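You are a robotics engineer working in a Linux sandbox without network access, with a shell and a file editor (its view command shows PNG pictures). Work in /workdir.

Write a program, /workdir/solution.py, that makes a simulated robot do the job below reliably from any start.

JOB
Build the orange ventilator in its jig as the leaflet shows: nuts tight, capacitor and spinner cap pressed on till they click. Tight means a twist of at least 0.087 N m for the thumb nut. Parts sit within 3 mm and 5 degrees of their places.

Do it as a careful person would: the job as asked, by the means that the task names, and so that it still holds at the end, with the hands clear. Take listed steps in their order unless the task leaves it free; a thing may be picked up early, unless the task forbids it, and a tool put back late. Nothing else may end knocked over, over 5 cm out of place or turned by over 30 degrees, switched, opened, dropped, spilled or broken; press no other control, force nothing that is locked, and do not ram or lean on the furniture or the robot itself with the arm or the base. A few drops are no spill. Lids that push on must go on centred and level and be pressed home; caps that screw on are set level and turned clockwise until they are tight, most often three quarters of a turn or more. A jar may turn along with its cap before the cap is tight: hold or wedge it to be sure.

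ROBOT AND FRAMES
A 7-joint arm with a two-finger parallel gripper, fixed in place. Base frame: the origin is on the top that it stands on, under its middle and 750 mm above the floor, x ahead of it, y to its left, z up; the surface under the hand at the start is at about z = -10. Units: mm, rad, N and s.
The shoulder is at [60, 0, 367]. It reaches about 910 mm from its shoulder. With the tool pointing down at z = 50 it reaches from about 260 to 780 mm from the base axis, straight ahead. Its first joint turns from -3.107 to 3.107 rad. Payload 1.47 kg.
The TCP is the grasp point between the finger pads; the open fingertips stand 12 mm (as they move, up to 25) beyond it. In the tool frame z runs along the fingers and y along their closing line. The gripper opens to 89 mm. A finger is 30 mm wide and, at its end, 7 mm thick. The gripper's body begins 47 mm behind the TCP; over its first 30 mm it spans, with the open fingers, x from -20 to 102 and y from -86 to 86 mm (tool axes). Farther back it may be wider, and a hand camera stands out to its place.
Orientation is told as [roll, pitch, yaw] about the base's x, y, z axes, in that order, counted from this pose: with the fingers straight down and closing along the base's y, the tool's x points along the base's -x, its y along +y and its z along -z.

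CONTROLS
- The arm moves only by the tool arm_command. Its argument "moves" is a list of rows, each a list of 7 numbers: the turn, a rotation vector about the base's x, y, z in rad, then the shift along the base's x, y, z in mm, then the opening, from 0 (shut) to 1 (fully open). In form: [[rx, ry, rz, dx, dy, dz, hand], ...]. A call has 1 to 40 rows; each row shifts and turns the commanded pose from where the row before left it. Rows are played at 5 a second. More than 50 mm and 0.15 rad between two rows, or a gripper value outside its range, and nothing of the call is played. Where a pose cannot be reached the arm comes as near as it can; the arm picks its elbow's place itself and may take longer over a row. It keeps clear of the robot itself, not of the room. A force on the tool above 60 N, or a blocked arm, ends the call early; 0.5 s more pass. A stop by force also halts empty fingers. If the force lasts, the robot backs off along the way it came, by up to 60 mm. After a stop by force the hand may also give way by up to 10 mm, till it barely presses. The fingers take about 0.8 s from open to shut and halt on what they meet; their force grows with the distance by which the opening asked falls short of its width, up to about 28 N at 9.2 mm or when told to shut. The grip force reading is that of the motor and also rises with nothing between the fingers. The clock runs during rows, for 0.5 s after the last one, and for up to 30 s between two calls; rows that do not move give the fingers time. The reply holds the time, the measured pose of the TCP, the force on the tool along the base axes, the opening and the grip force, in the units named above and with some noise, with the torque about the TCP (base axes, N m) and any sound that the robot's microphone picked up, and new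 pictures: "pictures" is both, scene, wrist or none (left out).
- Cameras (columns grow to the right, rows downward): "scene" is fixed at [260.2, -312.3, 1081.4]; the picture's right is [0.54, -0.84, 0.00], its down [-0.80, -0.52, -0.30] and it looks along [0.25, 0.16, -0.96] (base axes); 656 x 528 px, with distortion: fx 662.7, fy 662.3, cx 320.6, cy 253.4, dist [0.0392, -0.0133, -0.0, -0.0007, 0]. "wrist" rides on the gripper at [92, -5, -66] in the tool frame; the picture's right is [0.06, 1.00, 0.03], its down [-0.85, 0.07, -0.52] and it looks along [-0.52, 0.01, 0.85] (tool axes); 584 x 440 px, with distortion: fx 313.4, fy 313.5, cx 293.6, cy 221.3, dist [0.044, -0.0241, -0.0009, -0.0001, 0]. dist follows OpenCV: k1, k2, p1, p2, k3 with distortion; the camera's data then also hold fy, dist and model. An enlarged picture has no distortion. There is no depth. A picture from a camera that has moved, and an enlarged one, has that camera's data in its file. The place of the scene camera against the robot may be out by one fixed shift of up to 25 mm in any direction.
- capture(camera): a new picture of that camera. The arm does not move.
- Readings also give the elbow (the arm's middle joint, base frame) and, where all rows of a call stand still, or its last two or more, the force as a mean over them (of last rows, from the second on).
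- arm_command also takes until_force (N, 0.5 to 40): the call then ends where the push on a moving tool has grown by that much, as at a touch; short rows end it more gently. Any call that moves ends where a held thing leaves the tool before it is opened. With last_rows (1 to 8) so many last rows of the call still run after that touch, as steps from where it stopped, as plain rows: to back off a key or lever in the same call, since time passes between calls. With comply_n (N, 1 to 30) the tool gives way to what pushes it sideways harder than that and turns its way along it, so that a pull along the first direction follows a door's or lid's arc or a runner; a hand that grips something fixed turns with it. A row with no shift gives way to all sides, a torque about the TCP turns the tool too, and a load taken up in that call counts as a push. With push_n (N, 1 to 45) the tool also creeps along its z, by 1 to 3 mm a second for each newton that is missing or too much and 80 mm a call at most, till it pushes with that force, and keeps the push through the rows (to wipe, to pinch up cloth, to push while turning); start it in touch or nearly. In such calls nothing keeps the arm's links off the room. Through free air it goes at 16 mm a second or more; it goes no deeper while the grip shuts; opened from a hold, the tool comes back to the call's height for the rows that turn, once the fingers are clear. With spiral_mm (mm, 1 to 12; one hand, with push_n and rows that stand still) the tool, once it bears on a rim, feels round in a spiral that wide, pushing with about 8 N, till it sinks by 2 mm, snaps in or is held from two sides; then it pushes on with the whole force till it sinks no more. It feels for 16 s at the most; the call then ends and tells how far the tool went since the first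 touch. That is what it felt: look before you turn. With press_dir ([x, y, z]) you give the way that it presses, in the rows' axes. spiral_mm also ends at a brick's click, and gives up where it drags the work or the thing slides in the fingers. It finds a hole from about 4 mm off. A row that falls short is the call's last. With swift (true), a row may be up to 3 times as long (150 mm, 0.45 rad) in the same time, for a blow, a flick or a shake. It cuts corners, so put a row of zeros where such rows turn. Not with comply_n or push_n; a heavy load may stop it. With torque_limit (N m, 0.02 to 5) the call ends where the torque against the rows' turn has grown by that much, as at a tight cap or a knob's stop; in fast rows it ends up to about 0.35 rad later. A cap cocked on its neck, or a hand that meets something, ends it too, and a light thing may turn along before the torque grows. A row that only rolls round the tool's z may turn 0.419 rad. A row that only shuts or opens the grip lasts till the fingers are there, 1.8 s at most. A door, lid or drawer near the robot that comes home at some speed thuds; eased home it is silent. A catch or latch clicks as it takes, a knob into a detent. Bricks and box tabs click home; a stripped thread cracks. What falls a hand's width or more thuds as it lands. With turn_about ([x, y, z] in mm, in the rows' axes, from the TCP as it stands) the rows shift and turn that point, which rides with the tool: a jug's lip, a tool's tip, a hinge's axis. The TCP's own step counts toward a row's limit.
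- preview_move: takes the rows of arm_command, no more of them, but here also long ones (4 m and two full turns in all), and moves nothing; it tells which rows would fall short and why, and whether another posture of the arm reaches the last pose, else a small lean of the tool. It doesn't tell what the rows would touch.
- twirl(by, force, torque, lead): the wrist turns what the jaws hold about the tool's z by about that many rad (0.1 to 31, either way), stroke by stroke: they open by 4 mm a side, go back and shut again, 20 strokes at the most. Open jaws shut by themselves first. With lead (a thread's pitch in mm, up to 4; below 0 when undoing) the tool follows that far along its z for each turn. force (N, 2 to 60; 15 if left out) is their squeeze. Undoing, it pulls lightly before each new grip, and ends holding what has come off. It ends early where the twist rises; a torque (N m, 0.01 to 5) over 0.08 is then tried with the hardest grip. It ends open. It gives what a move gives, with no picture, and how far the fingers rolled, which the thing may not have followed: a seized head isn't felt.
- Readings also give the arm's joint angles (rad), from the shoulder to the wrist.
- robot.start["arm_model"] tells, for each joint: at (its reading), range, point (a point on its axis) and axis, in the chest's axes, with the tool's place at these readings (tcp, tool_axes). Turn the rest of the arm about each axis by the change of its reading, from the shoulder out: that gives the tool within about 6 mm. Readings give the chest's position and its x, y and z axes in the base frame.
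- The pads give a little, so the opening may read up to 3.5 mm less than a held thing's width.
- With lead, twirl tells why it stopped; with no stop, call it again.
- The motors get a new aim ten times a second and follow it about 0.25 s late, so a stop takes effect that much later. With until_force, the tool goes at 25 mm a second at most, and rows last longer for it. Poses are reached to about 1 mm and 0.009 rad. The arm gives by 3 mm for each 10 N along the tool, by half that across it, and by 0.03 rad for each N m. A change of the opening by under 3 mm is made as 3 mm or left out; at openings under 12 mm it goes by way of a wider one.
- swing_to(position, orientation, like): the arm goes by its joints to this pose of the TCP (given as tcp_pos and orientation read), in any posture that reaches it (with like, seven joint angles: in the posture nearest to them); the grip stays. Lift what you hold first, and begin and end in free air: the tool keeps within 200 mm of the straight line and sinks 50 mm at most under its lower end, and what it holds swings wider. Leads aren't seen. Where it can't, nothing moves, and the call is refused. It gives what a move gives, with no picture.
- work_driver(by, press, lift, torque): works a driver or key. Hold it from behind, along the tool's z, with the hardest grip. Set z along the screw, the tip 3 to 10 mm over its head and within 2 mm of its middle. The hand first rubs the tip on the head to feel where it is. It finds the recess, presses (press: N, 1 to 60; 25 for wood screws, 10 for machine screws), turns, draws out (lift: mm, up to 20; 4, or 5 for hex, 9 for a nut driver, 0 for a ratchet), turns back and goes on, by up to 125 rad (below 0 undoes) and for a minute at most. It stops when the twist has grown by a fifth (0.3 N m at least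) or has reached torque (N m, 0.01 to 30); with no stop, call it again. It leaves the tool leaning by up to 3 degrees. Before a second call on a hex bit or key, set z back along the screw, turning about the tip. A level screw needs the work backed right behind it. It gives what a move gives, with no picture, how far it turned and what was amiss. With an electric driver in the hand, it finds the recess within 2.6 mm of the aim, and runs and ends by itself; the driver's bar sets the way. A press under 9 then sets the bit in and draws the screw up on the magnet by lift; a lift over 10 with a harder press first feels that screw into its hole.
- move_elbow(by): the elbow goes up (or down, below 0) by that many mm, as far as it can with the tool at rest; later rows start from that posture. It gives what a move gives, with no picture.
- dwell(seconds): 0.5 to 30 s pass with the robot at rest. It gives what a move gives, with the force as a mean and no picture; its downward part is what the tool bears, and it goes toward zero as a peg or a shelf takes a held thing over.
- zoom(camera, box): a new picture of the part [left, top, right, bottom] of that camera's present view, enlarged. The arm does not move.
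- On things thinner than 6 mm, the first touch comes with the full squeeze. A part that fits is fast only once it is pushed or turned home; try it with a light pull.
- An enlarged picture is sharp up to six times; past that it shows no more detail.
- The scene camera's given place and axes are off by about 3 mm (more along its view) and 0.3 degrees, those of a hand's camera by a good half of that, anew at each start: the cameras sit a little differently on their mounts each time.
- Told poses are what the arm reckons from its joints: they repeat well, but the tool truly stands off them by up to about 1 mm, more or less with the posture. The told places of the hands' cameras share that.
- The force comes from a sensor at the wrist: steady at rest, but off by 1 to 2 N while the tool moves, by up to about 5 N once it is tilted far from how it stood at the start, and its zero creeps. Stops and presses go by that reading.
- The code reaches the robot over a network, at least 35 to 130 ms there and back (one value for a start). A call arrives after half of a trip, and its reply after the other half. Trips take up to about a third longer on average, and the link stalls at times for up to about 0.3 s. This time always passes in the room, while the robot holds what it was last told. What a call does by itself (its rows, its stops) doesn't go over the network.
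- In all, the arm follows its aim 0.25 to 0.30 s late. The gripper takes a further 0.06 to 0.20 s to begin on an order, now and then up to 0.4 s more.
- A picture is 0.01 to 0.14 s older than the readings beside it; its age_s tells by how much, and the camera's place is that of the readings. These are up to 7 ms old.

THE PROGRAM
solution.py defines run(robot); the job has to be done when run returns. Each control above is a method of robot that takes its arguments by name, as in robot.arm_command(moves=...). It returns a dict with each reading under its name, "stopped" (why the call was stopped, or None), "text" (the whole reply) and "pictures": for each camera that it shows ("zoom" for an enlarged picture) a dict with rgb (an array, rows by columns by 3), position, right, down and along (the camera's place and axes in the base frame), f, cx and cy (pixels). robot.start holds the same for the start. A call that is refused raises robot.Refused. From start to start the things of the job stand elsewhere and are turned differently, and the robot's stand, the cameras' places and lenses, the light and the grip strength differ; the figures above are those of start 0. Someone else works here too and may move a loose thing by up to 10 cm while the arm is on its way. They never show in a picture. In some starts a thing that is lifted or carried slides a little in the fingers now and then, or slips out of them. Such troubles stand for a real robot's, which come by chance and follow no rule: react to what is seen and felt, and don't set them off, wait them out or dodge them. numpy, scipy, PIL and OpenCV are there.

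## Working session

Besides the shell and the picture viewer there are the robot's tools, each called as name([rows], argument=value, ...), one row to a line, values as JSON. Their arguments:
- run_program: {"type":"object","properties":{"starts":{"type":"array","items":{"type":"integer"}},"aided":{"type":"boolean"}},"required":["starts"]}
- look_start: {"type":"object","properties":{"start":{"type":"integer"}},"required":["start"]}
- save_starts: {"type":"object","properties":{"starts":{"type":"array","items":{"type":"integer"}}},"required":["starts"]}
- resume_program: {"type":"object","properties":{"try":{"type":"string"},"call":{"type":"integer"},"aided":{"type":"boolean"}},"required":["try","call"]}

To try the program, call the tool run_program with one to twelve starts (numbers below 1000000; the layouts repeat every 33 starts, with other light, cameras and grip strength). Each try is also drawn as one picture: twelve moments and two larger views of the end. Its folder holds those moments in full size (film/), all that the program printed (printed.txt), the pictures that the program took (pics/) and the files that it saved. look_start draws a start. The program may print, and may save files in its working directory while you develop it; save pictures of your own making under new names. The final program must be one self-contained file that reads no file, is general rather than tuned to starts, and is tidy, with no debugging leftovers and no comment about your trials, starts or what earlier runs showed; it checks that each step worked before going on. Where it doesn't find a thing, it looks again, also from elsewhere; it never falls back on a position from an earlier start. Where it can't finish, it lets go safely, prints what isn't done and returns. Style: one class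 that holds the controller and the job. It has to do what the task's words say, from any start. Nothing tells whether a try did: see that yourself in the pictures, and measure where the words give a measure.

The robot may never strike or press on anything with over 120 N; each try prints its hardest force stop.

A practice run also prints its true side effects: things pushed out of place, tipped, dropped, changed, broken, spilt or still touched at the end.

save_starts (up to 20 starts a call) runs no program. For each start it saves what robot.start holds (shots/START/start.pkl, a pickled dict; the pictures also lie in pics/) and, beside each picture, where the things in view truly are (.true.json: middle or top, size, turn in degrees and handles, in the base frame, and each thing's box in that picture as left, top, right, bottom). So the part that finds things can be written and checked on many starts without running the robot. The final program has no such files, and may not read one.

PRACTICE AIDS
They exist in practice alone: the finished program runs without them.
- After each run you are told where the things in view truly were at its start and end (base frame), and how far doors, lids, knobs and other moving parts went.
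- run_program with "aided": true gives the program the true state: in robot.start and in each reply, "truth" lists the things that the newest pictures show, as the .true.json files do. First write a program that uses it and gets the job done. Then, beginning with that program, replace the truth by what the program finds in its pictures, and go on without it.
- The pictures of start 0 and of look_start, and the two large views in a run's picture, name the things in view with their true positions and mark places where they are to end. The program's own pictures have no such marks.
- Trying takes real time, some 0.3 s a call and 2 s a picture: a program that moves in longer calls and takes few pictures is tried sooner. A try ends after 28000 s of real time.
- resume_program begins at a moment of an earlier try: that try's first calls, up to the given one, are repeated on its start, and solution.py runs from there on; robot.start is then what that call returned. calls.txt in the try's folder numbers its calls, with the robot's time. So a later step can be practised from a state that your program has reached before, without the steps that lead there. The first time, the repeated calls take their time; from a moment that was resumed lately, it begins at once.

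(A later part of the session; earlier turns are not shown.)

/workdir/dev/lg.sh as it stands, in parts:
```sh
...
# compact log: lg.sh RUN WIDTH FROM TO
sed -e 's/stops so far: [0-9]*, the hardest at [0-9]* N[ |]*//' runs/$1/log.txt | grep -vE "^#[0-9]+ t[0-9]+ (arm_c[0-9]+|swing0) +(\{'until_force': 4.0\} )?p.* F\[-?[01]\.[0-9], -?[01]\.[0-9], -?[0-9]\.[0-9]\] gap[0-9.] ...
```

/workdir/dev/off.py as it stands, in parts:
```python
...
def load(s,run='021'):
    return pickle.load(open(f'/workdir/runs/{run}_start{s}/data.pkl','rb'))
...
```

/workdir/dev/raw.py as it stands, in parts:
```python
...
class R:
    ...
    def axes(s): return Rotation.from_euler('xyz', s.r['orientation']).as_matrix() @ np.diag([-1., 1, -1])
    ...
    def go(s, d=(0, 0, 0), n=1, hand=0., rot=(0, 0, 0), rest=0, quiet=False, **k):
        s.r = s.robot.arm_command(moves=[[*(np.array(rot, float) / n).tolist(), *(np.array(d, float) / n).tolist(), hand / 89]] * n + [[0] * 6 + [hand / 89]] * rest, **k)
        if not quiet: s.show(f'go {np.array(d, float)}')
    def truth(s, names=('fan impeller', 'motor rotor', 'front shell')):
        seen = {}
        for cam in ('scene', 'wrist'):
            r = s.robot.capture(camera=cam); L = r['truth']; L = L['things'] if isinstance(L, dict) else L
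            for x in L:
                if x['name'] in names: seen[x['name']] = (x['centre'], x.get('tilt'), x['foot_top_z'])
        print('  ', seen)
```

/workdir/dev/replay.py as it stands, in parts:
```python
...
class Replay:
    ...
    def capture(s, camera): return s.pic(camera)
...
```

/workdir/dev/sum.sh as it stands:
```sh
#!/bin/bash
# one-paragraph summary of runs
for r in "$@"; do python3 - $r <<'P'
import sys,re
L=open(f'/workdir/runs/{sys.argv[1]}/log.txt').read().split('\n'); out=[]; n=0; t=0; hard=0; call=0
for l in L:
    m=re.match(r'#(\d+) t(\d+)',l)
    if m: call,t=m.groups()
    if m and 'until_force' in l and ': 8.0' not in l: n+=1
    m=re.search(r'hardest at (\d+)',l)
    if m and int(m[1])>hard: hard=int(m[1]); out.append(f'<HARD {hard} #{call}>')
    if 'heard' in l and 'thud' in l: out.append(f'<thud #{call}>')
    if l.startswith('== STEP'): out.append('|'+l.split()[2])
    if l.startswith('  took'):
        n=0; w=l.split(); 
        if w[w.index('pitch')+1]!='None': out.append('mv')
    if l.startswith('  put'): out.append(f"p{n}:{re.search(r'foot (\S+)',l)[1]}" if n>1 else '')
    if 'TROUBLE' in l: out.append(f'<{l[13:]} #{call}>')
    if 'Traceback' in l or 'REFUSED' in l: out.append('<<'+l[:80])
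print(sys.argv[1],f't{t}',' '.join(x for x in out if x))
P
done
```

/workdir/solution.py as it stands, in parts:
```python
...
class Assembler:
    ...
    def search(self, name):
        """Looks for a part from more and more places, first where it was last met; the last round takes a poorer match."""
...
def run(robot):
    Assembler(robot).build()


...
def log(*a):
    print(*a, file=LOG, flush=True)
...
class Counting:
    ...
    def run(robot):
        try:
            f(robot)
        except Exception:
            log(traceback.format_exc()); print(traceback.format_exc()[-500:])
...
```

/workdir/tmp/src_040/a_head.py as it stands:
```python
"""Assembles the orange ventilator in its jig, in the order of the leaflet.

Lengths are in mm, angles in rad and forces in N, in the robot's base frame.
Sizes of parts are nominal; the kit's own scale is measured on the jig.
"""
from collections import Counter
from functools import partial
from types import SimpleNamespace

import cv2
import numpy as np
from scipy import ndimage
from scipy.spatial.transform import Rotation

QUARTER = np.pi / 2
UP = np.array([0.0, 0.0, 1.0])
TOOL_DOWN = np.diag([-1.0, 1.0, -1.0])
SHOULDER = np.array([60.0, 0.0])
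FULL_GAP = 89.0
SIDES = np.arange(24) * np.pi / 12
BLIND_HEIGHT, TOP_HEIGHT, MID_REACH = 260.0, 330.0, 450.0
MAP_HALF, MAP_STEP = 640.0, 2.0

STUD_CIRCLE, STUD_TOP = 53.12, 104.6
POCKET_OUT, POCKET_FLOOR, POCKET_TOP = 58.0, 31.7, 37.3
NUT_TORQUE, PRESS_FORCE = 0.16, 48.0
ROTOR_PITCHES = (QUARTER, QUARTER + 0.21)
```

```bash
cd /workdir && python3 - <<'P'
import re,glob
for f in sorted(glob.glob('runs/*/log.txt')):
    T=open(f).read()
    s=re.search(r'table \S+ scale (\S+)',T)
    for b in T.split('== STEP 15')[1:]:
        b=b.split('== STEP 16')[0]
        t=re.findall(r'took impeller off (\S+) lean (\S+)',b)
        z=re.findall(r"'until_force': (6|20|40)\.0\} p\[[^\]]*\] e\[[^,]*,[^,]*,([^\]]*)\].*?F\[[^,]*,[^,]*,([^\]]*)\]",b)
        if z and '053' not in f: print(f[5:-8],int(f.split('start')[1].split('/')[0])%33,s and s[1],t[-1][1] if t else '',' '.join(f'{a}:{b}/{c.strip()}' for a,b,c in z[:7]))
P
cat runs/052_start22/printed.txt | tail -30; cat runs/052_start22/solution.py | head -50
```

```text
032_start0 0 1.005 -0.65 6:5.8/1.4
032_start8 8 1.043 -0.45 6:3.9/0.5
033_start1 1 1.008 -0.65 6:4.7/0.2
033_start2 2 1.005 -0.65 6:3.9/-0.3
033_start3 3 1.008 -0.65 6:2.8/4.3
033_start4 4 1.041 -0.65 6:4.9/0.1
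034_start5 5 0.976 -0.65 6:7.8/-0.3 6:7.7/0.4
034_start6 6 0.990 -0.65 6:5.6/0.3
034_start7 7 1.052 -0.65 6:4.9/0.2
039_start10 10 0.977 -0.65 6:30.6/-3.7 6:30.3/-3.7 6:30.5/-3.6 6:29.5/-4.1 6:29.3/-3.3 6:29.7/-3.4 6:29.6/-3.9
039_start10 10 0.977 -0.65 6:29.5/-3.8 6:30.2/-3.7 6:29.0/-3.5 6:28.6/-4.0 6:30.5/-0.8 6:29.0/-3.2 6:32.8/-0.9
039_start10 10 0.977 -0.65 6:30.2/-3.4 6:30.8/-2.8 6:30.8/-2.8 6:30.1/-3.4 6:30.9/-3.4 6:30.8/-2.6 6:30.1/-3.1
039_start10 10 0.977 -0.65 6:33.3/-3.0 6:33.6/-3.2 6:33.6/-3.5 6:33.5/-2.9 6:35.0/-2.4 6:33.4/-3.3 6:33.5/-3.2
039_start10 10 0.977 -0.65 6:31.2/-3.9 6:31.0/-3.2 6:29.6/-3.0 6:29.8/-3.1 6:29.9/-4.3 6:29.6/-3.5 6:30.3/-3.6
039_start10 10 0.977 -0.65 6:29.2/-3.2 6:29.9/-3.4 6:28.2/-3.7 6:28.7/-3.3 6:28.4/-3.8 6:28.8/-2.0 6:28.3/-3.5
039_start10 10 0.977 -0.65 6:30.8/-2.5 6:31.2/-3.2 6:30.7/-2.9 6:30.7/-0.7 6:29.7/-2.4 6:30.2/-3.2 6:30.1/-3.2
039_start10 10 0.977 -0.65 6:30.7/-2.7 6:31.3/-3.2 6:29.5/-2.9 6:29.2/-2.4 6:29.8/-3.2 6:29.2/-2.8 6:29.9/-3.3
039_start12 12 1.046 -0.65 6:2.0/-0.5
039_start18 18 0.979 -0.65 6:4.4/0.3
041_start13 13 1.029 -0.45 6:5.0/0.9
041_start14 14 1.034 -0.65 6:5.8/0.6
045_start10 10 0.976 -0.65 6:29.7/-3.4 20:8.4/16.1 40:15.3/31.6
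045_start11 11 1.006 0.45 6:5.6/1.8
045_start15 15 1.007 -0.65 6:5.6/0.6
045_start16 16 0.981 -0.65 6:28.2/-1.1 20:9.6/15.4 40:14.9/30.8
045_start17 17 1.031 -0.65 6:4.9/0.2
049_start17 17 1.034 -0.65 6:4.4/0.1
049_start19 19 1.029 -0.65 6:4.7/0.5
049_start35 2 1.002 -0.65 6:5.5/0.3
049_start8 8 1.041 -0.65 6:4.8/1.3
049_start9 9 1.007 -0.65 6:5.0/-0.1
050_start0 0 1.008 -0.65 6:5.6/1.7
050_start36 3 1.007 -0.65 6:5.1/-0.3
050_start37 4 1.043 -0.65 6:4.6/0.1
050_start39 6 0.993 -0.65 6:5.0/1.0
050_start40 7 1.054 -0.65 6:5.2/1.1
050_start42 9 1.003 -0.65 6:5.0/0.4
050_start43 10 0.979 -0.65 6:4.8/0.7
050_start44 11 1.006 -0.65 6:4.6/-0.3
050_start46 13 1.032 -0.45 6:3.6/0.2
050_start47 14 1.033 -0.65 6:5.3/0.8
start [537.9, -154.4, 165.3] F [-1.2, 0.0, -0.6] T [-0.05, -0.1, 0.08] gap 40.3 stopped in row 9: th
   {}
[[0.41, -0.88, 0.24], [-0.77, -0.47, -0.42], [0.48, -0.01, -0.87]]
go [0. 0. 0.] [538.0, -154.4, 165.3] F [-1.1, 0.0, -1.0] T [-0.05, -0.09, 0.07] gap 40.3 
go [0. 0. 0.] [538.0, -154.4, 165.5] F [-0.8, -0.1, -0.6] T [-0.03, -0.14, 0.09] gap 49.6 
   {}
go [ 0.  0. 40.] [538.1, -154.0, 205.3] F [-0.7, -0.2, -1.1] T [-0.02, -0.13, 0.08] gap 49.6 
   {}
go [ -4.1  -2.  -10.3] [533.5, -156.0, 195.0] F [-0.4, -0.1, -1.0] T [0.03, -0.07, 0.03] gap 13.7 
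go [  0.   0. -30.] [534.5, -155.9, 172.9] F [-0.3, -0.1, 0.5] T [0.05, -0.1, 0.02] gap 13.7 stopped in row 20: t
go [0. 0. 0.] [533.8, -156.3, 173.2] F [-0.3, 0.2, -0.2] T [0.0, -0.1, 0.03] gap 13.7 
go [  0.   0. -30.] [534.5, -156.0, 172.6] F [0.0, 0.0, 0.4] T [0.02, -0.05, 0.04] gap 13.7 stopped in row 5: th
go [0. 0. 0.] [533.5, -156.3, 172.9] F [-0.2, 0.0, -0.3] T [0.05, -0.06, 0.03] gap 13.7 
go [ 0.  0. -2.] [534.7, -156.2, 172.6] F [0.0, -0.1, 1.7] T [0.07, -0.08, 0.03] gap 13.7 
go [ 0.  0. -2.] [535.3, -156.7, 172.4] F [-0.6, 0.0, 5.2] T [0.06, 0.01, 0.03] gap 13.7 
go [ 0.  0. -2.] [536.2, -156.6, 172.3] F [-0.8, 0.6, 8.5] T [0.07, 0.03, 0.03] gap 13.7 
go [ 0.  0. -2.] [537.2, -157.0, 172.2] F [-1.1, 0.6, 11.2] T [0.01, -0.03, 0.03] gap 13.7 
go [ 0.  0. -2.] [537.9, -157.3, 172.5] F [-1.5, 0.8, 14.1] T [0.05, 0.04, 0.03] gap 13.7 
go [ 0.  0. -2.] [538.7, -157.5, 172.4] F [-2.5, 1.5, 17.4] T [0.06, 0.02, 0.03] gap 13.7 
go [ 0.  0. -2.] [539.0, -157.6, 172.3] F [-2.3, 1.3, 20.2] T [0.07, 0.04, 0.03] gap 13.7 
   {}
import numpy as np, cv2
from scipy.spatial.transform import Rotation
np.set_printoptions(precision=1, suppress=True)
class R:
    def __init__(s, robot):
        s.robot, s.r, s.k = robot, robot.start, 0; s.show('start')
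    @property
    def axes(s): return Rotation.from_euler('xyz', s.r['orientation']).as_matrix() @ np.diag([-1., 1, -1])
    @property
    def p(s): return np.array(s.r['tcp_pos'])
    def show(s, t):
        r = s.r; print(t, r['tcp_pos'], 'F', r['wrist_force'], 'T', r['ft_torque'], 'gap', r['finger_gap'], (r['stopped'] or '')[:20])
    def go(s, d=(0, 0, 0), n=1, hand=0., rot=(0, 0, 0), rest=0, quiet=False, **k):
        s.r = s.robot.arm_command(moves=[[*(np.array(rot, float) / n).tolist(), *(np.array(d, float) / n).tolist(), hand / 89]] * n + [[0] * 6 + [hand / 89]] * rest, **k)
        if not quiet: s.show(f'go {np.array(d, float)}')
    def truth(s, names=('fan impeller', 'motor rotor', 'front shell')):
        seen = {}
        for cam in ('scene', 'wrist'):
            r = s.robot.capture(camera=cam); L = r['truth']; L = L['things'] if isinstance(L, dict) else L
            for x in L:
                if x['name'] in names: seen[x['name']] = (x['centre'], x.get('tilt'), x['foot_top_z'])
        print('  ', seen)
def run(robot):
    a = R(robot); a.truth(); print(a.axes.round(2).tolist())
    a.go(rest=2)
    a.go(hand=50, rest=2); a.truth()
    a.go((0, 0, 40), 4, hand=50); a.truth()
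    z = a.axes[:, 2]; v = np.cross(z, [0, 0, -1]); v *= np.arccos(-z[2]) / np.linalg.norm(v)
    a.go(np.array([534, -156, 195]) - a.p, 6, hand=14, rot=v, rest=2)
    for i in range(2): a.go((0, 0, -30), 20, hand=14, until_force=8.); a.go(hand=14, rest=2)
    for i in range(7): a.go((0, 0, -2), 1, hand=14, rest=2)
    a.truth()
```

```bash
cd /workdir && R=runs/053_start22; python3 dev/mont.py 3 520 $R/f080.jpg $R/f081.jpg $R/f082.jpg $R/f083.jpg $R/f084.jpg $R/f085.jpg; grep -n "impeller\|def shaft_outline\|def hub_outline" -A0 src/c_fit.py src/d_find.py src/b_geom.py src/a_head.py
```

```text
src/c_fit.py:128:def shaft_outline(eye):
--
src/c_fit.py:148:def hub_outline(eye):
--
src/c_fit.py:161:def impeller_outline(eye):
--
src/c_fit.py:210:    "impeller": kind(impeller_outline, [column(20.85, 0, 20.7), blade_points(np.linspace(22, 88, 16), np.linspace(0, 1, 20))
--
src/d_find.py:8:           "impeller": (19, 42, 70)}
--
src/d_find.py:15:           "front shell": (ANY, (0.62, 9), ANY), "impeller": (ANY, (-9, -0.27), (-0.05, 9))}
--
src/d_find.py:116:    if name in ("front shell", "impeller"):
```

View /workdir/tmp/m1.png

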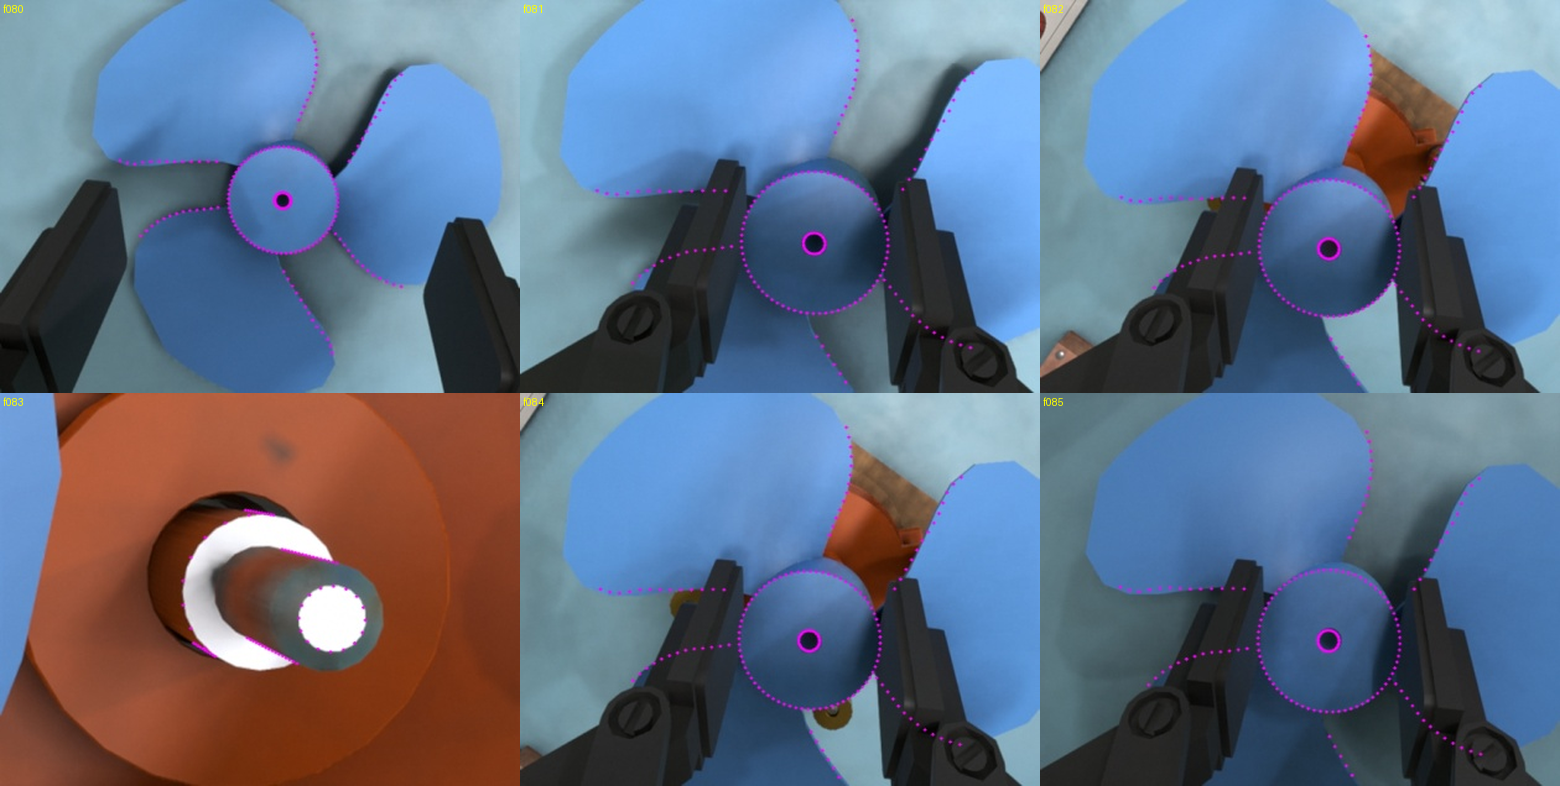

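```bash
cd /workdir && cat dev/raw.py | head -30 > /dev/null; python3 - <<'P'
src=open('runs/052_start22/solution.py').read().split('def run(robot):')[0]
open('solution.py','w').write(src+'''def run(robot):
    a = R(robot); a.truth(('fan impeller',))
    a.go(rest=2)
    start = a.p; rad = np.r_[start[:2] - [60, 0], 0]; rad /= np.linalg.norm(rad)
    for i in range(30):
        e = start - a.p; e[2] = 0
        a.go(2 * (-0.3 * rad - [0, 0, 1]) + 0.8 * e, 1, rest=2)
        if i % 4 == 3: a.truth(('fan impeller',))
        if a.r['wrist_force'][2] > 30: break
    a.truth()
''')
P
```

```text
(no output)
```

resume_program(try="053_start22", call=508, aided=true)

```text
start 22: the program ran to its end; ended at 1287 s after 30 calls; force stops 0; side effects: wm blade is still touched; picture: runs/054_start22/film.png
truly, at the start (base frame, mm): bronze bush middle [712.0, -435.0, 0.0], turned -58.0 degrees; bronze bush middle [409.0, -319.0, 0.0], turned -46.0 degrees; wound stator middle [341.0, -76.0, 11.0], turned 48.0 degrees; motor rotor middle [284.0, -22.0, 52.0], turned -136.0 degrees; nylon spacer middle [514.0, -259.0, -1.0], turned -101.0 degrees; front shell middle [514.0, 50.0, 16.0], turned -28.0 degrees; black grommet middle [638.0, -381.0, -2.0], turned 89.0 degrees; black grommet middle [548.0, -399.0, -2.0], turned 24.0 degrees; black grommet middle [409.0, -243.0, -2.0], turned -63.0 degrees; black grommet middle [415.0, -27.0, -2.0], turned 129.0 degrees; fan impeller middle [727.0, -299.0, 3.0], turned 25.0 degrees; thumb nut middle [182.0, -232.0, -1.0], turned -169.0 degrees; thumb nut middle [693.0, -128.0, -1.0], turned 61.0 degrees; thumb nut middle [585.0, -281.0, -1.0], turned -101.0 degrees; thumb nut middle [442.0, -337.0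, -1.0], turned -166.0 degrees; run capacitor middle [588.0, -64.0, 2.0], turned -78.0 degrees
truly, at the end (base frame, mm): wound stator middle [533.0, -156.0, 38.0], turned 110.0 degrees; motor rotor middle [533.0, -155.0, 73.0], turned -155.0 degrees; front shell middle [534.0, -156.0, 65.0], turned -47.0 degrees; black grommet middle [531.0, -207.0, 79.0], turned 67.0 degrees; black grommet middle [535.0, -104.0, 79.0], turned 29.0 degrees; black grommet middle [585.0, -157.0, 79.0], turned -35.0 degrees; black grommet middle [481.0, -154.0, 79.0], turned 161.0 degrees; fan impeller middle [537.0, -160.0, 134.0], turned 8.0 degrees; thumb nut middle [532.0, -207.0, 90.0], turned -19.0 degrees; thumb nut middle [687.0, -131.0, -1.0], turned 108.0 degrees; thumb nut middle [585.0, -157.0, 90.0], turned -129.0 degrees; thumb nut middle [535.0, -103.0, 90.0], turned 45.0 degrees; run capacitor middle [492.0, -194.0, 37.0], turned 133.0 degrees; spinner cap middle [429.0, -311.0, 4.0], turned 167.0 degrees; rear shell middle [526.0, -162.0, 50.0], turned -47.0 degrees; leaflet middle [733.0, 50.0, 116.0], turned -48.0 degrees
start [531.4, -154.9, 173.9] F [-0.6, 0.3, -1.7] T [-0.07, -0.17, 0.04] gap 40.3 
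   {'fan impeller': ([537.0, -160.0, 144.0], 1, [132.0, 156.0])}
go [0. 0. 0.] [531.2, -155.0, 173.3] F [-0.6, 0.4, -1.8] T [-0.07, -0.18, 0.03] gap 40.3 
go [-0.6  0.2 -2. ] [530.2, -155.0, 171.3] F [-0.7, -0.1, -1.3] T [-0.03, -0.2, 0.08] gap 40.3 
go [ 0.2  0.2 -2. ] [530.4, -155.1, 169.5] F [0.0, 0.0, -0.6] T [-0.05, -0.2, 0.05] gap 40.3 
go [ 0.1  0.3 -2. ] [530.7, -154.6, 169.7] F [-0.6, 0.0, 2.6] T [-0.08, -0.19, 0.06] gap 40.3 
go [-0.2 -0.1 -2. ] [532.0, -155.2, 169.5] F [-0.8, -0.1, 5.3] T [-0.1, -0.19, 0.05] gap 40.3 
   {'fan impeller': ([538.0, -160.0, 140.0], 1, [127.0, 152.0])}
go [-1.2  0.3 -2. ] [531.6, -155.1, 169.4] F [-0.6, -0.3, 8.1] T [-0.09, -0.2, 0.04] gap 40.3 
go [-0.9  0.3 -2. ] [531.2, -155.2, 168.9] F [-0.4, -0.1, 10.2] T [-0.08, -0.2, 0.05] gap 40.3 
go [-0.6  0.3 -2. ] [531.1, -155.4, 168.5] F [-0.5, 0.1, 12.0] T [-0.08, -0.24, 0.06] gap 40.3 
go [-0.5  0.5 -2. ] [531.5, -155.0, 167.8] F [-0.9, 0.0, 14.2] T [-0.1, -0.22, 0.05] gap 40.3 
   {'fan impeller': ([538.0, -160.0, 138.0], 2, [125.0, 152.0])}
go [-0.8  0.2 -2. ] [531.2, -155.0, 167.3] F [-0.7, -0.2, 15.7] T [-0.09, -0.24, 0.05] gap 40.3 
go [-0.6  0.2 -2. ] [531.0, -154.7, 166.6] F [-0.3, -0.2, 17.7] T [-0.11, -0.25, 0.05] gap 40.3 
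go [-0.4 -0.1 -2. ] [531.2, -154.7, 165.8] F [0.2, -0.4, 18.6] T [-0.15, -0.29, 0.05] gap 40.3 
go [-0.6 -0.1 -2. ] [531.3, -155.2, 165.3] F [0.8, -0.3, 20.6] T [-0.09, -0.26, 0.05] gap 40.3 
   {'fan impeller': ([537.0, -160.0, 136.0], 5, [117.0, 156.0])}
go [-0.6  0.3 -2. ] [531.7, -155.5, 164.3] F [1.5, -1.0, 22.6] T [-0.07, -0.28, 0.07] gap 40.3 
go [-1.   0.6 -2. ] [531.6, -155.4, 164.0] F [1.1, -1.5, 25.3] T [-0.11, -0.28, 0.06] gap 40.3 
go [-0.9  0.5 -2. ] [531.3, -155.5, 163.7] F [1.7, -1.1, 26.6] T [-0.09, -0.3, 0.06] gap 40.3 
go [-0.6  0.6 -2. ] [531.5, -155.2, 162.9] F [1.1, -1.4, 29.2] T [-0.14, -0.3, 0.05] gap 40.3 
   {'fan impeller': ([538.0, -160.0, 134.0], 7, [111.0, 158.0])}
go [-0.8  0.3 -2. ] [531.3, -155.3, 162.5] F [1.4, -1.2, 31.2] T [-0.1, -0.33, 0.06] gap 40.3 
   {'motor rotor': ([533.0, -155.0, 73.0], 1, [15.0, 132.0]), 'front shell': ([534.0, -156.0, 65.0], 0, [42.0, 88.0]), 'fan impeller': ([537.0, -160.0, 134.0], 7, [110.0, 158.0])}
```

```bash
cd /workdir && python3 - <<'P'
src=open('runs/052_start22/solution.py').read().split('def run(robot):')[0]
open('tmp/rawhead.py','w').write(src)
open('solution.py','w').write(src+'''def run(robot):
    a = R(robot)
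    r = robot.capture(camera='wrist'); L = r['truth']; L = L['things'] if isinstance(L, dict) else L
    print([x for x in L if x['name'] in ('fan impeller', 'motor rotor')])
    a.go((0, 0, 2), rest=2, quiet=True)
    start = a.p; tip = np.array([533.5, -156, 132.]); last = np.zeros(3)
    for tx, ty in [(0, 0), (1, 0), (0, 1), (-1, 0), (0, -1), (1, 1), (-1, 1), (-1, -1), (1, -1), (2, 0), (0, 2), (-2, 0), (0, -2)]:
        v = np.radians([tx, ty, 0]) * 1.2
        at = tip + Rotation.from_rotvec(v).apply(start - tip)
        a.go(at - a.p, 2, rot=v - last, rest=2, quiet=True); last = v; z0 = a.p[2]
        a.go((0, 0, -25), 12, until_force=6., quiet=True)
        print(tx, ty, 'sank', round(at[2] - a.p[2], 1), (a.p - at)[:2], a.r['wrist_force'])
        a.go((0, 0, at[2] - a.p[2]), 3, rest=1, quiet=True)
    a.truth()
''')
P
```

```text
(no output)
```

resume_program(try="053_start22", call=508, aided=true)

```text
start 22: the program ran to its end; ended at 1327 s after 43 calls; force stops 0; side effects: wm blade is still touched; picture: runs/055_start22/film.png
truly, at the start (base frame, mm): bronze bush middle [712.0, -435.0, 0.0], turned -58.0 degrees; bronze bush middle [409.0, -319.0, 0.0], turned -46.0 degrees; wound stator middle [341.0, -76.0, 11.0], turned 48.0 degrees; motor rotor middle [284.0, -22.0, 52.0], turned -136.0 degrees; nylon spacer middle [514.0, -259.0, -1.0], turned -101.0 degrees; front shell middle [514.0, 50.0, 16.0], turned -28.0 degrees; black grommet middle [638.0, -381.0, -2.0], turned 89.0 degrees; black grommet middle [548.0, -399.0, -2.0], turned 24.0 degrees; black grommet middle [409.0, -243.0, -2.0], turned -63.0 degrees; black grommet middle [415.0, -27.0, -2.0], turned 129.0 degrees; fan impeller middle [727.0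, -299.0, 3.0], turned 25.0 degrees; thumb nut middle [182.0, -232.0, -1.0], turned -169.0 degrees; thumb nut middle [693.0, -128.0, -1.0], turned 61.0 degrees; thumb nut middle [585.0, -281.0, -1.0], turned -101.0 degrees; thumb nut middle [442.0, -337.0, -1.0], turned -166.0 degrees; run capacitor middle [588.0, -64.0, 2.0], turned -78.0 degrees
truly, at the end (base frame, mm): wound stator middle [533.0, -156.0, 39.0], turned 110.0 degrees; front shell middle [534.0, -156.0, 65.0], turned -47.0 degrees; black grommet middle [532.0, -207.0, 79.0], turned 67.0 degrees; black grommet middle [585.0, -157.0, 79.0], turned -35.0 degrees; black grommet middle [481.0, -154.0, 79.0], turned 161.0 degrees; fan impeller middle [538.0, -160.0, 145.0], turned 4.0 degrees; thumb nut middle [532.0, -207.0, 90.0], turned -19.0 degrees; thumb nut middle [687.0, -131.0, -1.0], turned 108.0 degrees; thumb nut middle [585.0, -157.0, 90.0], turned -129.0 degrees; thumb nut middle [535.0, -104.0, 90.0], turned 45.0 degrees; run capacitor middle [493.0, -194.0, 37.0], turned 133.0 degrees; spinner cap middle [429.0, -311.0, 4.0], turned 167.0 degrees; rear shell middle [526.0, -162.0, 50.0], turned -47.0 degrees; leaflet middle [733.0, 50.0, 116.0], turned -48.0 degrees; ring choke middle [787.0, -415.0, 0.0], turned -62.0 degrees; cooling fan middle [864.0, -348.0, 6.0], turned -42.0 degrees
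start [531.4, -154.9, 173.9] F [-0.6, 0.3, -1.7] T [-0.07, -0.17, 0.04] gap 40.3 
[{'name': 'fan impeller', 'centre': [537.0, -160.0, 144.0], 'size': [163.0, 160.0, 20.0], 'yaw': 9.0, 'tilt': 1, 'foot_top_z': [132.0, 156.0]}]
0 0 sank 5.8 [ 0.  -0.4] [-0.4, 0.2, -0.9]
1 0 sank 5.9 [ 0.6 -0.1] [-0.8, 0.1, -1.1]
0 1 sank 5.9 [ 0.1 -0.8] [-0.6, 0.2, -1.1]
-1 0 sank 5.8 [ 0.8 -0.5] [-0.7, 0.1, -1.2]
0 -1 sank 5.9 [ 0.5 -0.1] [-0.5, -0.1, -0.9]
1 1 sank 5.7 [ 0.2 -0.2] [-0.8, 0.0, -1.0]
-1 1 sank 5.7 [ 0.1 -0.3] [-0.3, -0.2, -0.8]
-1 -1 sank 5.9 [ 0.5 -0.7] [-1.0, 0.4, -1.3]
1 -1 sank 5.7 [-0.1 -1.3] [-0.4, 0.3, -1.2]
2 0 sank 5.7 [ 0.1 -0.5] [-0.4, 0.1, -1.2]
0 2 sank 5.9 [ 0.4 -0.8] [-0.5, -0.1, -0.9]
-2 0 sank 5.8 [-0.2 -0.4] [-0.7, -0.1, -0.9]
0 -2 sank 5.6 [ 0.6 -0.2] [-1.0, -0.1, -1.1]
   {'front shell': ([534.0, -156.0, 65.0], 0, [42.0, 88.0]), 'fan impeller': ([538.0, -160.0, 145.0], 2, [132.0, 159.0])}
```

save_starts(starts=[22,55,88,43,49,51,38])

```text
shots/22: start.pkl, pics/000_scene.true.json, pics/000_wrist.true.json
shots/55: start.pkl, pics/000_scene.true.json, pics/000_wrist.true.json
shots/88: start.pkl, pics/000_scene.true.json, pics/000_wrist.true.json
shots/43: start.pkl, pics/000_scene.true.json, pics/000_wrist.true.json
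shots/49: start.pkl, pics/000_scene.true.json, pics/000_wrist.true.json
shots/51: start.pkl, pics/000_scene.true.json, pics/000_wrist.true.json
shots/38: start.pkl, pics/000_scene.true.json, pics/000_wrist.true.json
```

```bash
cd /workdir && python3 - <<'P'
import json,glob
for s in sorted(int(d.split('/')[1]) for d in glob.glob('shots/*')):
    o={}
    for f in glob.glob(f'shots/{s}/**/*.true.json',recursive=True):
        L=json.load(open(f)); L=L['things'] if isinstance(L,dict) else L
        for x in L: o[x['name']]=[round(v) for v in x.get('size',[])]
    print(s,s%33,*[o.get(k) for k in ('fan impeller','motor rotor','front shell','rear shell','wound stator')])
P
sed -n 120,175p src/c_fit.py
```

```text
0 0 [168, 165, 21] [42, 42, 120] [99, 99, 47] None [86, 86, 36]
1 1 [169, 166, 21] [42, 42, 121] [99, 99, 47] None [86, 86, 36]
2 2 [167, 164, 21] [42, 42, 120] [98, 98, 47] None [86, 86, 36]
3 3 [167, 164, 21] [42, 42, 120] [98, 98, 47] None [86, 86, 36]
4 4 [174, 171, 22] [43, 43, 125] [102, 102, 48] None [89, 89, 38]
5 5 [163, 160, 20] [41, 41, 117] [96, 96, 46] None [84, 84, 35]
6 6 [166, 163, 21] [41, 41, 119] [97, 97, 46] None [85, 85, 36]
7 7 [175, 172, 22] [44, 44, 126] [103, 103, 49] None [90, 90, 38]
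8 8 [173, 170, 22] [43, 43, 124] [102, 102, 48] None [89, 89, 37]
9 9 [167, 164, 21] [42, 42, 120] [98, 98, 47] None [86, 86, 36]
10 10 [163, 160, 20] [41, 41, 117] [96, 96, 45] None [83, 83, 35]
11 11 [168, 165, 21] [42, 42, 120] [99, 99, 47] None [86, 86, 36]
12 12 [175, 172, 22] [44, 44, 126] [103, 103, 49] None [90, 90, 38]
13 13 [171, 168, 21] [43, 43, 123] [101, 101, 48] None [88, 88, 37]
14 14 [172, 169, 22] [43, 43, 123] [101, 101, 48] None [88, 88, 37]
15 15 [167, 164, 21] [42, 42, 120] [98, 98, 47] None [86, 86, 36]
16 16 [163, 160, 20] [41, 41, 117] [96, 96, 45] None [83, 83, 35]
17 17 [172, 169, 22] [43, 43, 123] [101, 101, 48] None [88, 88, 37]
18 18 [163, 160, 20] [41, 41, 117] [96, 96, 46] None [84, 84, 35]
19 19 [171, 168, 21] [43, 43, 122] [100, 100, 48] None [87, 87, 37]
22 22 [163, 160, 20] [41, 41, 117] [96, 96, 45] None [83, 83, 35]
38 5 [163, 160, 20] [41, 41, 117] [96, 96, 46] None [84, 84, 35]
43 10 [163, 160, 20] [41, 41, 117] [96, 96, 45] None [83, 83, 35]
49 16 [163, 160, 20] [41, 41, 117] [96, 96, 45] None [83, 83, 35]
51 18 [163, 160, 20] [41, 41, 117] [96, 96, 46] None [84, 84, 35]
55 22 [163, 160, 20] [41, 41, 117] [96, 96, 45] None [83, 83, 35]
88 22 [163, 160, 20] [41, 41, 117] [96, 96, 45] None [83, 83, 35]
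    edges = [contour[edge[:, 2] > 0], flanks(eye, CAP_RADIUS, 1, CAP_WAIST, 6), rim(eye, CAP_RADIUS, 0.0, 60, -1)]
    return np.vstack(edges + [circle(3.0, 0.7, 30)] * int(eye[2] < 0))


def stator_outline(eye):
    return np.vstack([circle(42.6, 27.6, 120), near_arc(eye, 21.6, 27.6, 48, -1), flanks(eye, 42.6, 10, 26, 5)])


def shaft_outline(eye):
    return np.vstack([flanks(eye, 4.78, 72, 87, 10), flanks(eye, 2.85, 92, 116, 16), near_arc(eye, 4.78, 88.4, 20),
                      rim(eye, 1.7, 118.7, 16, 1)])


def rotor_outline(eye):
    edges = [rim(eye, 18.1, 34.4, 60, 1), rim(eye, 20.9, 31.2, 60, 1), flanks(eye, 20.9, 14, 30, 8),
             near_arc(eye, 20.9, 12.9, 40), flanks(eye, 4.75, 38, 66, 12), shaft_outline(eye)]
    return np.vstack(edges + [flanks(eye, 4.7, 1, 9, 4)] * int(eye[2] < 60))


def shell_outline(eye):
    edges = [circle(14.4, 46.4, 48), circle(5.2, 46.4, 24)]
    brim = circle(42.8, 32.3, 96)
    edges.append(brim[np.abs(brim[:, :2]).min(1) > 10])
    lug = np.vstack([circle(2.9, 32.3, 12, (STUD_CIRCLE, 0)), line((45, 7.5, 32.3), (61, 7.5, 32.3), 6),
                     line((45, -7.5, 32.3), (61, -7.5, 32.3), 6), line((62, -7, 32.3), (62, 7, 32.3), 6)])
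    return np.vstack(edges + [(lug.reshape(-1, 3) @ turn(UP * k * np.pi / 2)).reshape(-1, 6) for k in range(4)])


def hub_outline(eye):
    return np.vstack([circle(20.85, 20.7, 72), circle(3.1, 20.7, 36)])


def blade_points(radii, shares):
    """Points on the three blades, at shares of the way from a blade's low edge to its high one."""
    known = [21, 28, 35.5, 43.6, 53, 60, 67, 76, 83, 88]
    high = np.interp(radii, known, np.radians([-3, 3, 10, 15, 18, 21.5, 21, 15, 2, -18]))[:, None]
    low = np.interp(radii, known, np.radians([-66, -68, -70, -72, -71, -69, -66, -60, -50, -32]))[:, None]
    angles = (low + shares * (high - low))[None] + 2 * np.pi / 3 * np.arange(3)[:, None, None]
    return radii[:, None, None] * heading(angles) + (2.3 + 15.7 * shares)[:, None] * UP


def impeller_outline(eye):
    sides = blade_points(np.arange(28.0, 70.0, 3.0), np.array([0.0, 1.0]))
    edges = np.concatenate([(sides[:, 1:] + sides[:, :-1]) / 2, unit(np.diff(sides, axis=1))], -1)
    return np.vstack([hub_outline(eye), edges.reshape(-1, 6)])


# ---------------------------------------------------------------- the parts

def column(radius, low, high, centre=(0.0, 0.0)):
    """Points over an upright cylinder."""
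    rings = [circle(radius, z, max(8, int(radius * 1.5)), centre) for z in np.linspace(low, high, int((high - low) / 7) + 2)]
    rings += [circle(r, high, max(4, int(r * 1.5)), centre) for r in np.arange(radius - 4, 0, -4.0)]
    return np.vstack(rings)[:, :3]
```

```bash
cd /workdir && python3 - <<'P'
src=open('tmp/rawhead.py').read()
open('solution.py','w').write(src+'''
def drive(a, force, n, hand):
    start = a.p; rad = np.r_[start[:2] - [60, 0], 0]; rad /= np.linalg.norm(rad); f0 = np.array(a.r['wrist_force']); total = np.zeros(3); out = []
    for i in range(n):
        e = start - a.p; e[2] = 0; f = a.r['wrist_force'] - f0
        d = np.clip((force - f[2]) * 0.5, -2, 3) * (-0.3 * rad - [0, 0, 1]) + 0.8 * e; total += d
        a.go(d, 1, rest=2, hand=hand, quiet=True); f = a.r['wrist_force'] - f0
        out.append(f'{a.p[2]:.1f}:{f[2]:.0f}({f[0]:.0f},{f[1]:.0f})')
    print(' '.join(out))
    a.go(a.p - start - total, 3, hand=hand, rest=2)
def run(robot):
    a = R(robot); a.go(rest=2, quiet=True)
    drive(a, 14, 16, 0); a.truth(('fan impeller',))
    a.go(hand=50, rest=2, quiet=True); a.go((0, 0, 40), 4, hand=50, quiet=True); a.truth(('fan impeller',))
    z = a.axes[:, 2]; v = np.cross(z, [0, 0, -1]); v *= np.arccos(-z[2]) / np.linalg.norm(v)
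    a.go(np.array([533.5, -156, 190]) - a.p, 6, hand=14, rot=v, rest=2, quiet=True)
    a.go((0, 0, -30), 12, hand=14, until_force=3.); a.go(hand=14, rest=2, quiet=True)
    drive(a, 45, 40, 14)
    a.truth()
''')
P
```

```text
(no output)
```

resume_program(try="053_start22", call=508, aided=true)

```text
start 22: the program ran to its end; ended at 1347 s after 70 calls; force stops 0; side effects: none; picture: runs/057_start22/film.png
truly, at the start (base frame, mm): bronze bush middle [712.0, -435.0, 0.0], turned -58.0 degrees; bronze bush middle [409.0, -319.0, 0.0], turned -46.0 degrees; wound stator middle [341.0, -76.0, 11.0], turned 48.0 degrees; motor rotor middle [284.0, -22.0, 52.0], turned -136.0 degrees; nylon spacer middle [514.0, -259.0, -1.0], turned -101.0 degrees; front shell middle [514.0, 50.0, 16.0], turned -28.0 degrees; black grommet middle [638.0, -381.0, -2.0], turned 89.0 degrees; black grommet middle [548.0, -399.0, -2.0], turned 24.0 degrees; black grommet middle [409.0, -243.0, -2.0], turned -63.0 degrees; black grommet middle [415.0, -27.0, -2.0], turned 129.0 degrees; fan impeller middle [727.0, -299.0, 3.0], turned 25.0 degrees; thumb nut middle [182.0, -232.0, -1.0], turned -169.0 degrees; thumb nut middle [693.0, -128.0, -1.0], turned 61.0 degrees; thumb nut middle [585.0, -281.0, -1.0], turned -101.0 degrees; thumb nut middle [442.0, -337.0, -1.0], turned -166.0 degrees; run capacitor middle [588.0, -64.0, 2.0], turned -78.0 degrees
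truly, at the end (base frame, mm): wound stator middle [534.0, -156.0, 39.0], turned 110.0 degrees; motor rotor middle [535.0, -156.0, 74.0], turned -155.0 degrees; front shell middle [535.0, -156.0, 65.0], turned -47.0 degrees; black grommet middle [533.0, -207.0, 79.0], turned 67.0 degrees; black grommet middle [586.0, -157.0, 79.0], turned -35.0 degrees; black grommet middle [482.0, -154.0, 79.0], turned 161.0 degrees; fan impeller middle [539.0, -161.0, 112.0], turned 9.0 degrees; thumb nut middle [687.0, -131.0, -1.0], turned 108.0 degrees; thumb nut middle [536.0, -104.0, 90.0], turned 45.0 degrees; run capacitor middle [493.0, -194.0, 37.0], turned 133.0 degrees; spinner cap middle [429.0, -311.0, 4.0], turned 167.0 degrees; rear shell middle [527.0, -162.0, 50.0], turned -47.0 degrees; leaflet middle [733.0, 50.0, 116.0], turned -48.0 degrees; ring choke middle [787.0, -415.0, 0.0], turned -62.0 degrees; cooling fan middle [864.0, -348.0, 6.0], turned -42.0 degrees; fuse carrier middle [773.0, -486.0, 2.0], turned -104.0 degrees
start [531.4, -154.9, 173.9] F [-0.6, 0.3, -1.7] T [-0.07, -0.17, 0.04] gap 40.3 
170.2:1(0,-0) 169.7:4(0,0) 169.4:8(0,-0) 169.4:12(0,-0) 169.3:14(-0,-0) 169.3:14(-0,-0) 169.3:14(0,-0) 169.3:14(0,-1) 168.8:13(0,-0) 168.6:14(-0,-1) 168.6:14(0,-1) 168.4:13(0,-0) 168.3:14(0,-0) 168.2:15(0,-0) 168.2:14(-0,-0) 168.2:14(0,-0)
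go [ 3.4 -1.5  9.4] [530.9, -154.6, 168.3] F [-0.7, 0.0, -0.9] T [-0.03, -0.2, 0.08] gap 40.3 
   {'fan impeller': ([537.0, -159.0, 138.0], 1, [127.0, 150.0])}
   {'fan impeller': ([538.0, -160.0, 138.0], 0, [128.0, 149.0])}
go [  0.   0. -30.] [534.6, -156.0, 173.8] F [-0.7, -0.3, -0.5] T [0.05, -0.1, 0.02] gap 13.7 stopped in row 9: th
173.7:4(0,0) 173.7:9(-0,0) 173.5:14(-1,-0) 173.0:17(-0,1) 172.4:20(-0,-0) 171.7:23(-0,0) 170.7:27(-1,0) 169.9:30(-0,-0) 169.1:33(-0,0) 166.3:33(0,-0) 163.2:33(0,-0) 160.2:33(0,0) 157.4:33(0,0) 154.5:33(1,-0) 150.9:33(1,-0) 148.2:33(1,-0) 147.9:39(-1,0) 147.9:44(-2,1) 147.9:44(-2,1) 147.9:46(-2,0) 147.9:44(-2,0) 147.6:46(-2,0) 147.6:44(-2,0) 147.6:44(-2,0) 147.5:46(-2,0) 147.5:45(-1,0) 147.5:45(-2,0) 147.5:44(-2,1) 147.5:45(-1,0) 147.5:45(-1,0) 147.5:45(-1,0) 147.5:43(-1,0) 147.5:45(-1,0) 147.5:45(-1,0) 147.5:45(-1,0) 147.5:45(-1,0) 147.5:45(-1,0) 147.5:45(-1,0) 147.5:45(-1,0) 147.5:45(-1,0)
go [13.4 -4.1 29. ] [533.4, -155.6, 148.0] F [-0.3, -0.5, -1.0] T [0.09, -0.04, 0.03] gap 13.7 
   {'front shell': ([535.0, -156.0, 65.0], 0, [42.0, 88.0]), 'fan impeller': ([539.0, -161.0, 112.0], 1, [101.0, 124.0]), 'motor rotor': ([535.0, -156.0, 74.0], 0, [15.0, 132.0])}
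```

```bash
cd /workdir && dev/sum.sh 050_start43 050_start44 | cut -c1-200; awk '/^#13[0-9] /,/^#158 /' runs/053_start55/log.txt | sed -e 's/stops so far: [0-9]*, the hardest at [0-9]* N[ |]*//' -e 's/  */ /g' | cut -c1-260 | head -48
```

```text
050_start43 t1714 |0 mv mv |1 |2 <the stator slipped out of the fingers #169> |2 |3 |4 |5 |6 |7 |8 |9 mv |10 mv |11 <the nut is not where it was #420> |11 |12 mv <the nut slipped out of the fingers #4
050_start44 t1483 |0 mv mv |1 |2 p2:30.2 |3 mv |4 |5 |6 p2:50.1 |7 |8 |9 |10 |11 mv |12 |13 |14 |15 |16
#130 t229 swing0 p[670.5, -451.2, 269.6] e[-0.1,-0.2,0.3] r[-2,0,-1] F[0.1, 0.1, 0.2] gap88.8 gf0.0 q3=0.0 
#131 t230 arm_c3 {'until_force': 8.0} p[671.1, -450.9, 254.9] e[-0.0,0.6,-0.4] r[-2,0,-1] F[0.1, 0.0, 0.0] gap88.8 gf0.1 q3=0.0 
#133 t237 arm_c16 p[711.7, -434.3, 150.1] e[-1.0,-0.4,0.2] r[2,0,-1] F[0.1, -0.3, 0.1] gap59.9 gf0.1 q3=-0.2 
#134 t240 arm_c9 {'until_force': 8.0} p[713.0, -433.4, 73.0] e[0.3,0.5,-0.5] r[2,0,-3] F[0.4, -0.3, 0.2] gap59.9 gf0.1 q3=-0.2 
 f14 measure bush m0.92 at [ 712.5 -435.58 -6.67] moved [-2.59 -0.34 0. ] turn [ 0. 0. -0.] s0.983 true-est [-0.5 0.6 0.3] tilt 0 foot -7.0
#136 t243 arm_c4 {'until_force': 4.0} p[710.2, -434.4, 43.6] e[0.0,-0.2,0.1] r[2,0,-3] F[0.0, -0.6, 0.1] gap32.1 gf0.0 q3=-0.2 
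#137 t244 arm_c5 {'until_force': 3.0} p[710.6, -434.4, 24.4] e[0.4,-0.2,0.1] r[3,2,-3] F[0.0, -0.2, 0.0] gap32.1 gf0.1 q3=-0.2 
#138 t246 arm_c1 p[710.7, -434.4, 24.3] e[0.1,0.0,-0.1] r[2,0,-2] F[0.1, -0.2, -0.1] gap20.5 gf28.0 q3=-0.2 
 f15 take bush m0.84 at [ 712.27 -435.57 -6.67] moved [-0.23 0.02 0. ] turn [0. 0. 0.] s0.977 true-est [-0.3 0.6 0.3] tilt 0 foot -7.0
#140 t247 arm_c2 p[710.3, -434.5, 39.1] e[-0.4,-0.1,-0.2] r[2,0,-1] F[0.4, -0.4, -0.4] gap20.5 gf27.7 q3=-0.2 
 took bush off -120 lean -0.50 tips 1.5 pitch -0.0 gap 20.5 held [-13.11 0.28 28.12]
#141 preview every row is in reach
#142 t250 arm_c6 p[709.8, -434.3, 154.4] e[-0.5,0.2,-0.7] r[3,1,-1] F[-0.1, -0.6, -0.7] gap20.5 gf28.3 q3=-0.2 
#143 t259 arm_c36 p[350.2, 210.6, 156.4] e[-1.4,1.9,1.3] r[-2,-3,5] F[0.2, 0.2, -0.3] gap20.5 gf28.1 q3=-1.5 
#144 t260 arm_c3 p[351.2, 209.9, 216.1] e[1.0,-0.7,-0.3] r[-2,-3,4] F[0.1, -0.1, -0.4] gap20.5 gf27.8 q3=-2.0 
#145 swing_to REFUSED it found no way there; nothing moved
#146 t261 move_0 {'by': 150} p[351.5, 210.1, 216.0] e[0.3,0.2,-0.1] r[-2,-3,4] F[-0.1, 0.0, -0.4] gap20.5 gf27.8 q3=-2.1 out of reach, approached as far as the arm can: row 1
#147 t266 arm_c19 {'until_force': 8.0} p[351.6, 209.0, 116.8] e[-0.0,0.3,74.5] r[-3,-2,4] F[-0.1, 0.0, -0.5] gap20.5 gf27.7 q3=-1.2 out of reach, approached as far as the arm can: row 11 (row 11: the arm would meet the robot's body; short by 7.0 mm and 0.0 rad
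 !! TROUBLE the arm did not get where it was sent
#148 t268 arm_c5 p[351.3, 209.0, 146.4] e[-0.3,0.0,-0.4] r[-3,-2,4] F[0.2, -0.1, -0.3] gap20.5 gf27.7 q3=-1.4 
#149 t269 arm_c3 p[350.8, 208.8, 206.6] e[-0.5,-0.2,0.2] r[-2,-3,4] F[0.3, -0.1, -0.5] gap20.5 gf28.1 q3=-2.1 
#150 swing_to REFUSED it found no way there; nothing moved
#151 t270 move_0 {'by': 150} p[350.9, 209.1, 206.5] e[0.1,0.3,-0.1] r[-2,-3,5] F[0.4, 0.0, -0.4] gap20.5 gf27.4 q3=-2.1 out of reach, approached as far as the arm can: row 1
#152 preview every row is in reach
#153 t274 arm_c5 p[352.0, 209.1, 154.9] e[0.3,0.4,-0.2] r[-2,-3,-1] F[0.1, 0.0, 0.2] gap20.5 gf27.8 q3=-1.5 
#154 t275 arm_c3 p[352.0, 208.3, 215.0] e[0.0,-0.8,0.1] r[-2,-3,-1] F[-0.2, -0.3, -0.4] gap20.5 gf28.1 q3=-2.1 
#155 swing_to REFUSED it found no way there; nothing moved
#156 t276 move_0 {'by': 150} p[352.1, 208.5, 215.0] e[0.1,0.2,0.0] r[-2,-3,-1] F[-0.2, -0.4, -0.4] gap20.5 gf27.6 q3=-2.1 out of reach, approached as far as the arm can: row 1
#157 t281 arm_c19 {'until_force': 8.0} p[352.3, 208.7, 116.3] e[0.6,-0.0,74.0] r[-3,-2,-1] F[-0.1, 0.0, -0.4] gap20.5 gf27.9 q3=-1.2 out of reach, approached as far as the arm can: row 11 (row 11: the arm would meet the robot's body; short by 7.0 mm and 0.0 ra
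 !! TROUBLE the arm did not get where it was sent
#158 t282 arm_c5 p[351.7, 208.0, 146.5] e[-0.6,-0.7,0.2] r[-3,-2,-1] F[0.1, -0.3, -0.3] gap20.5 gf27.8 q3=-1.4 
```

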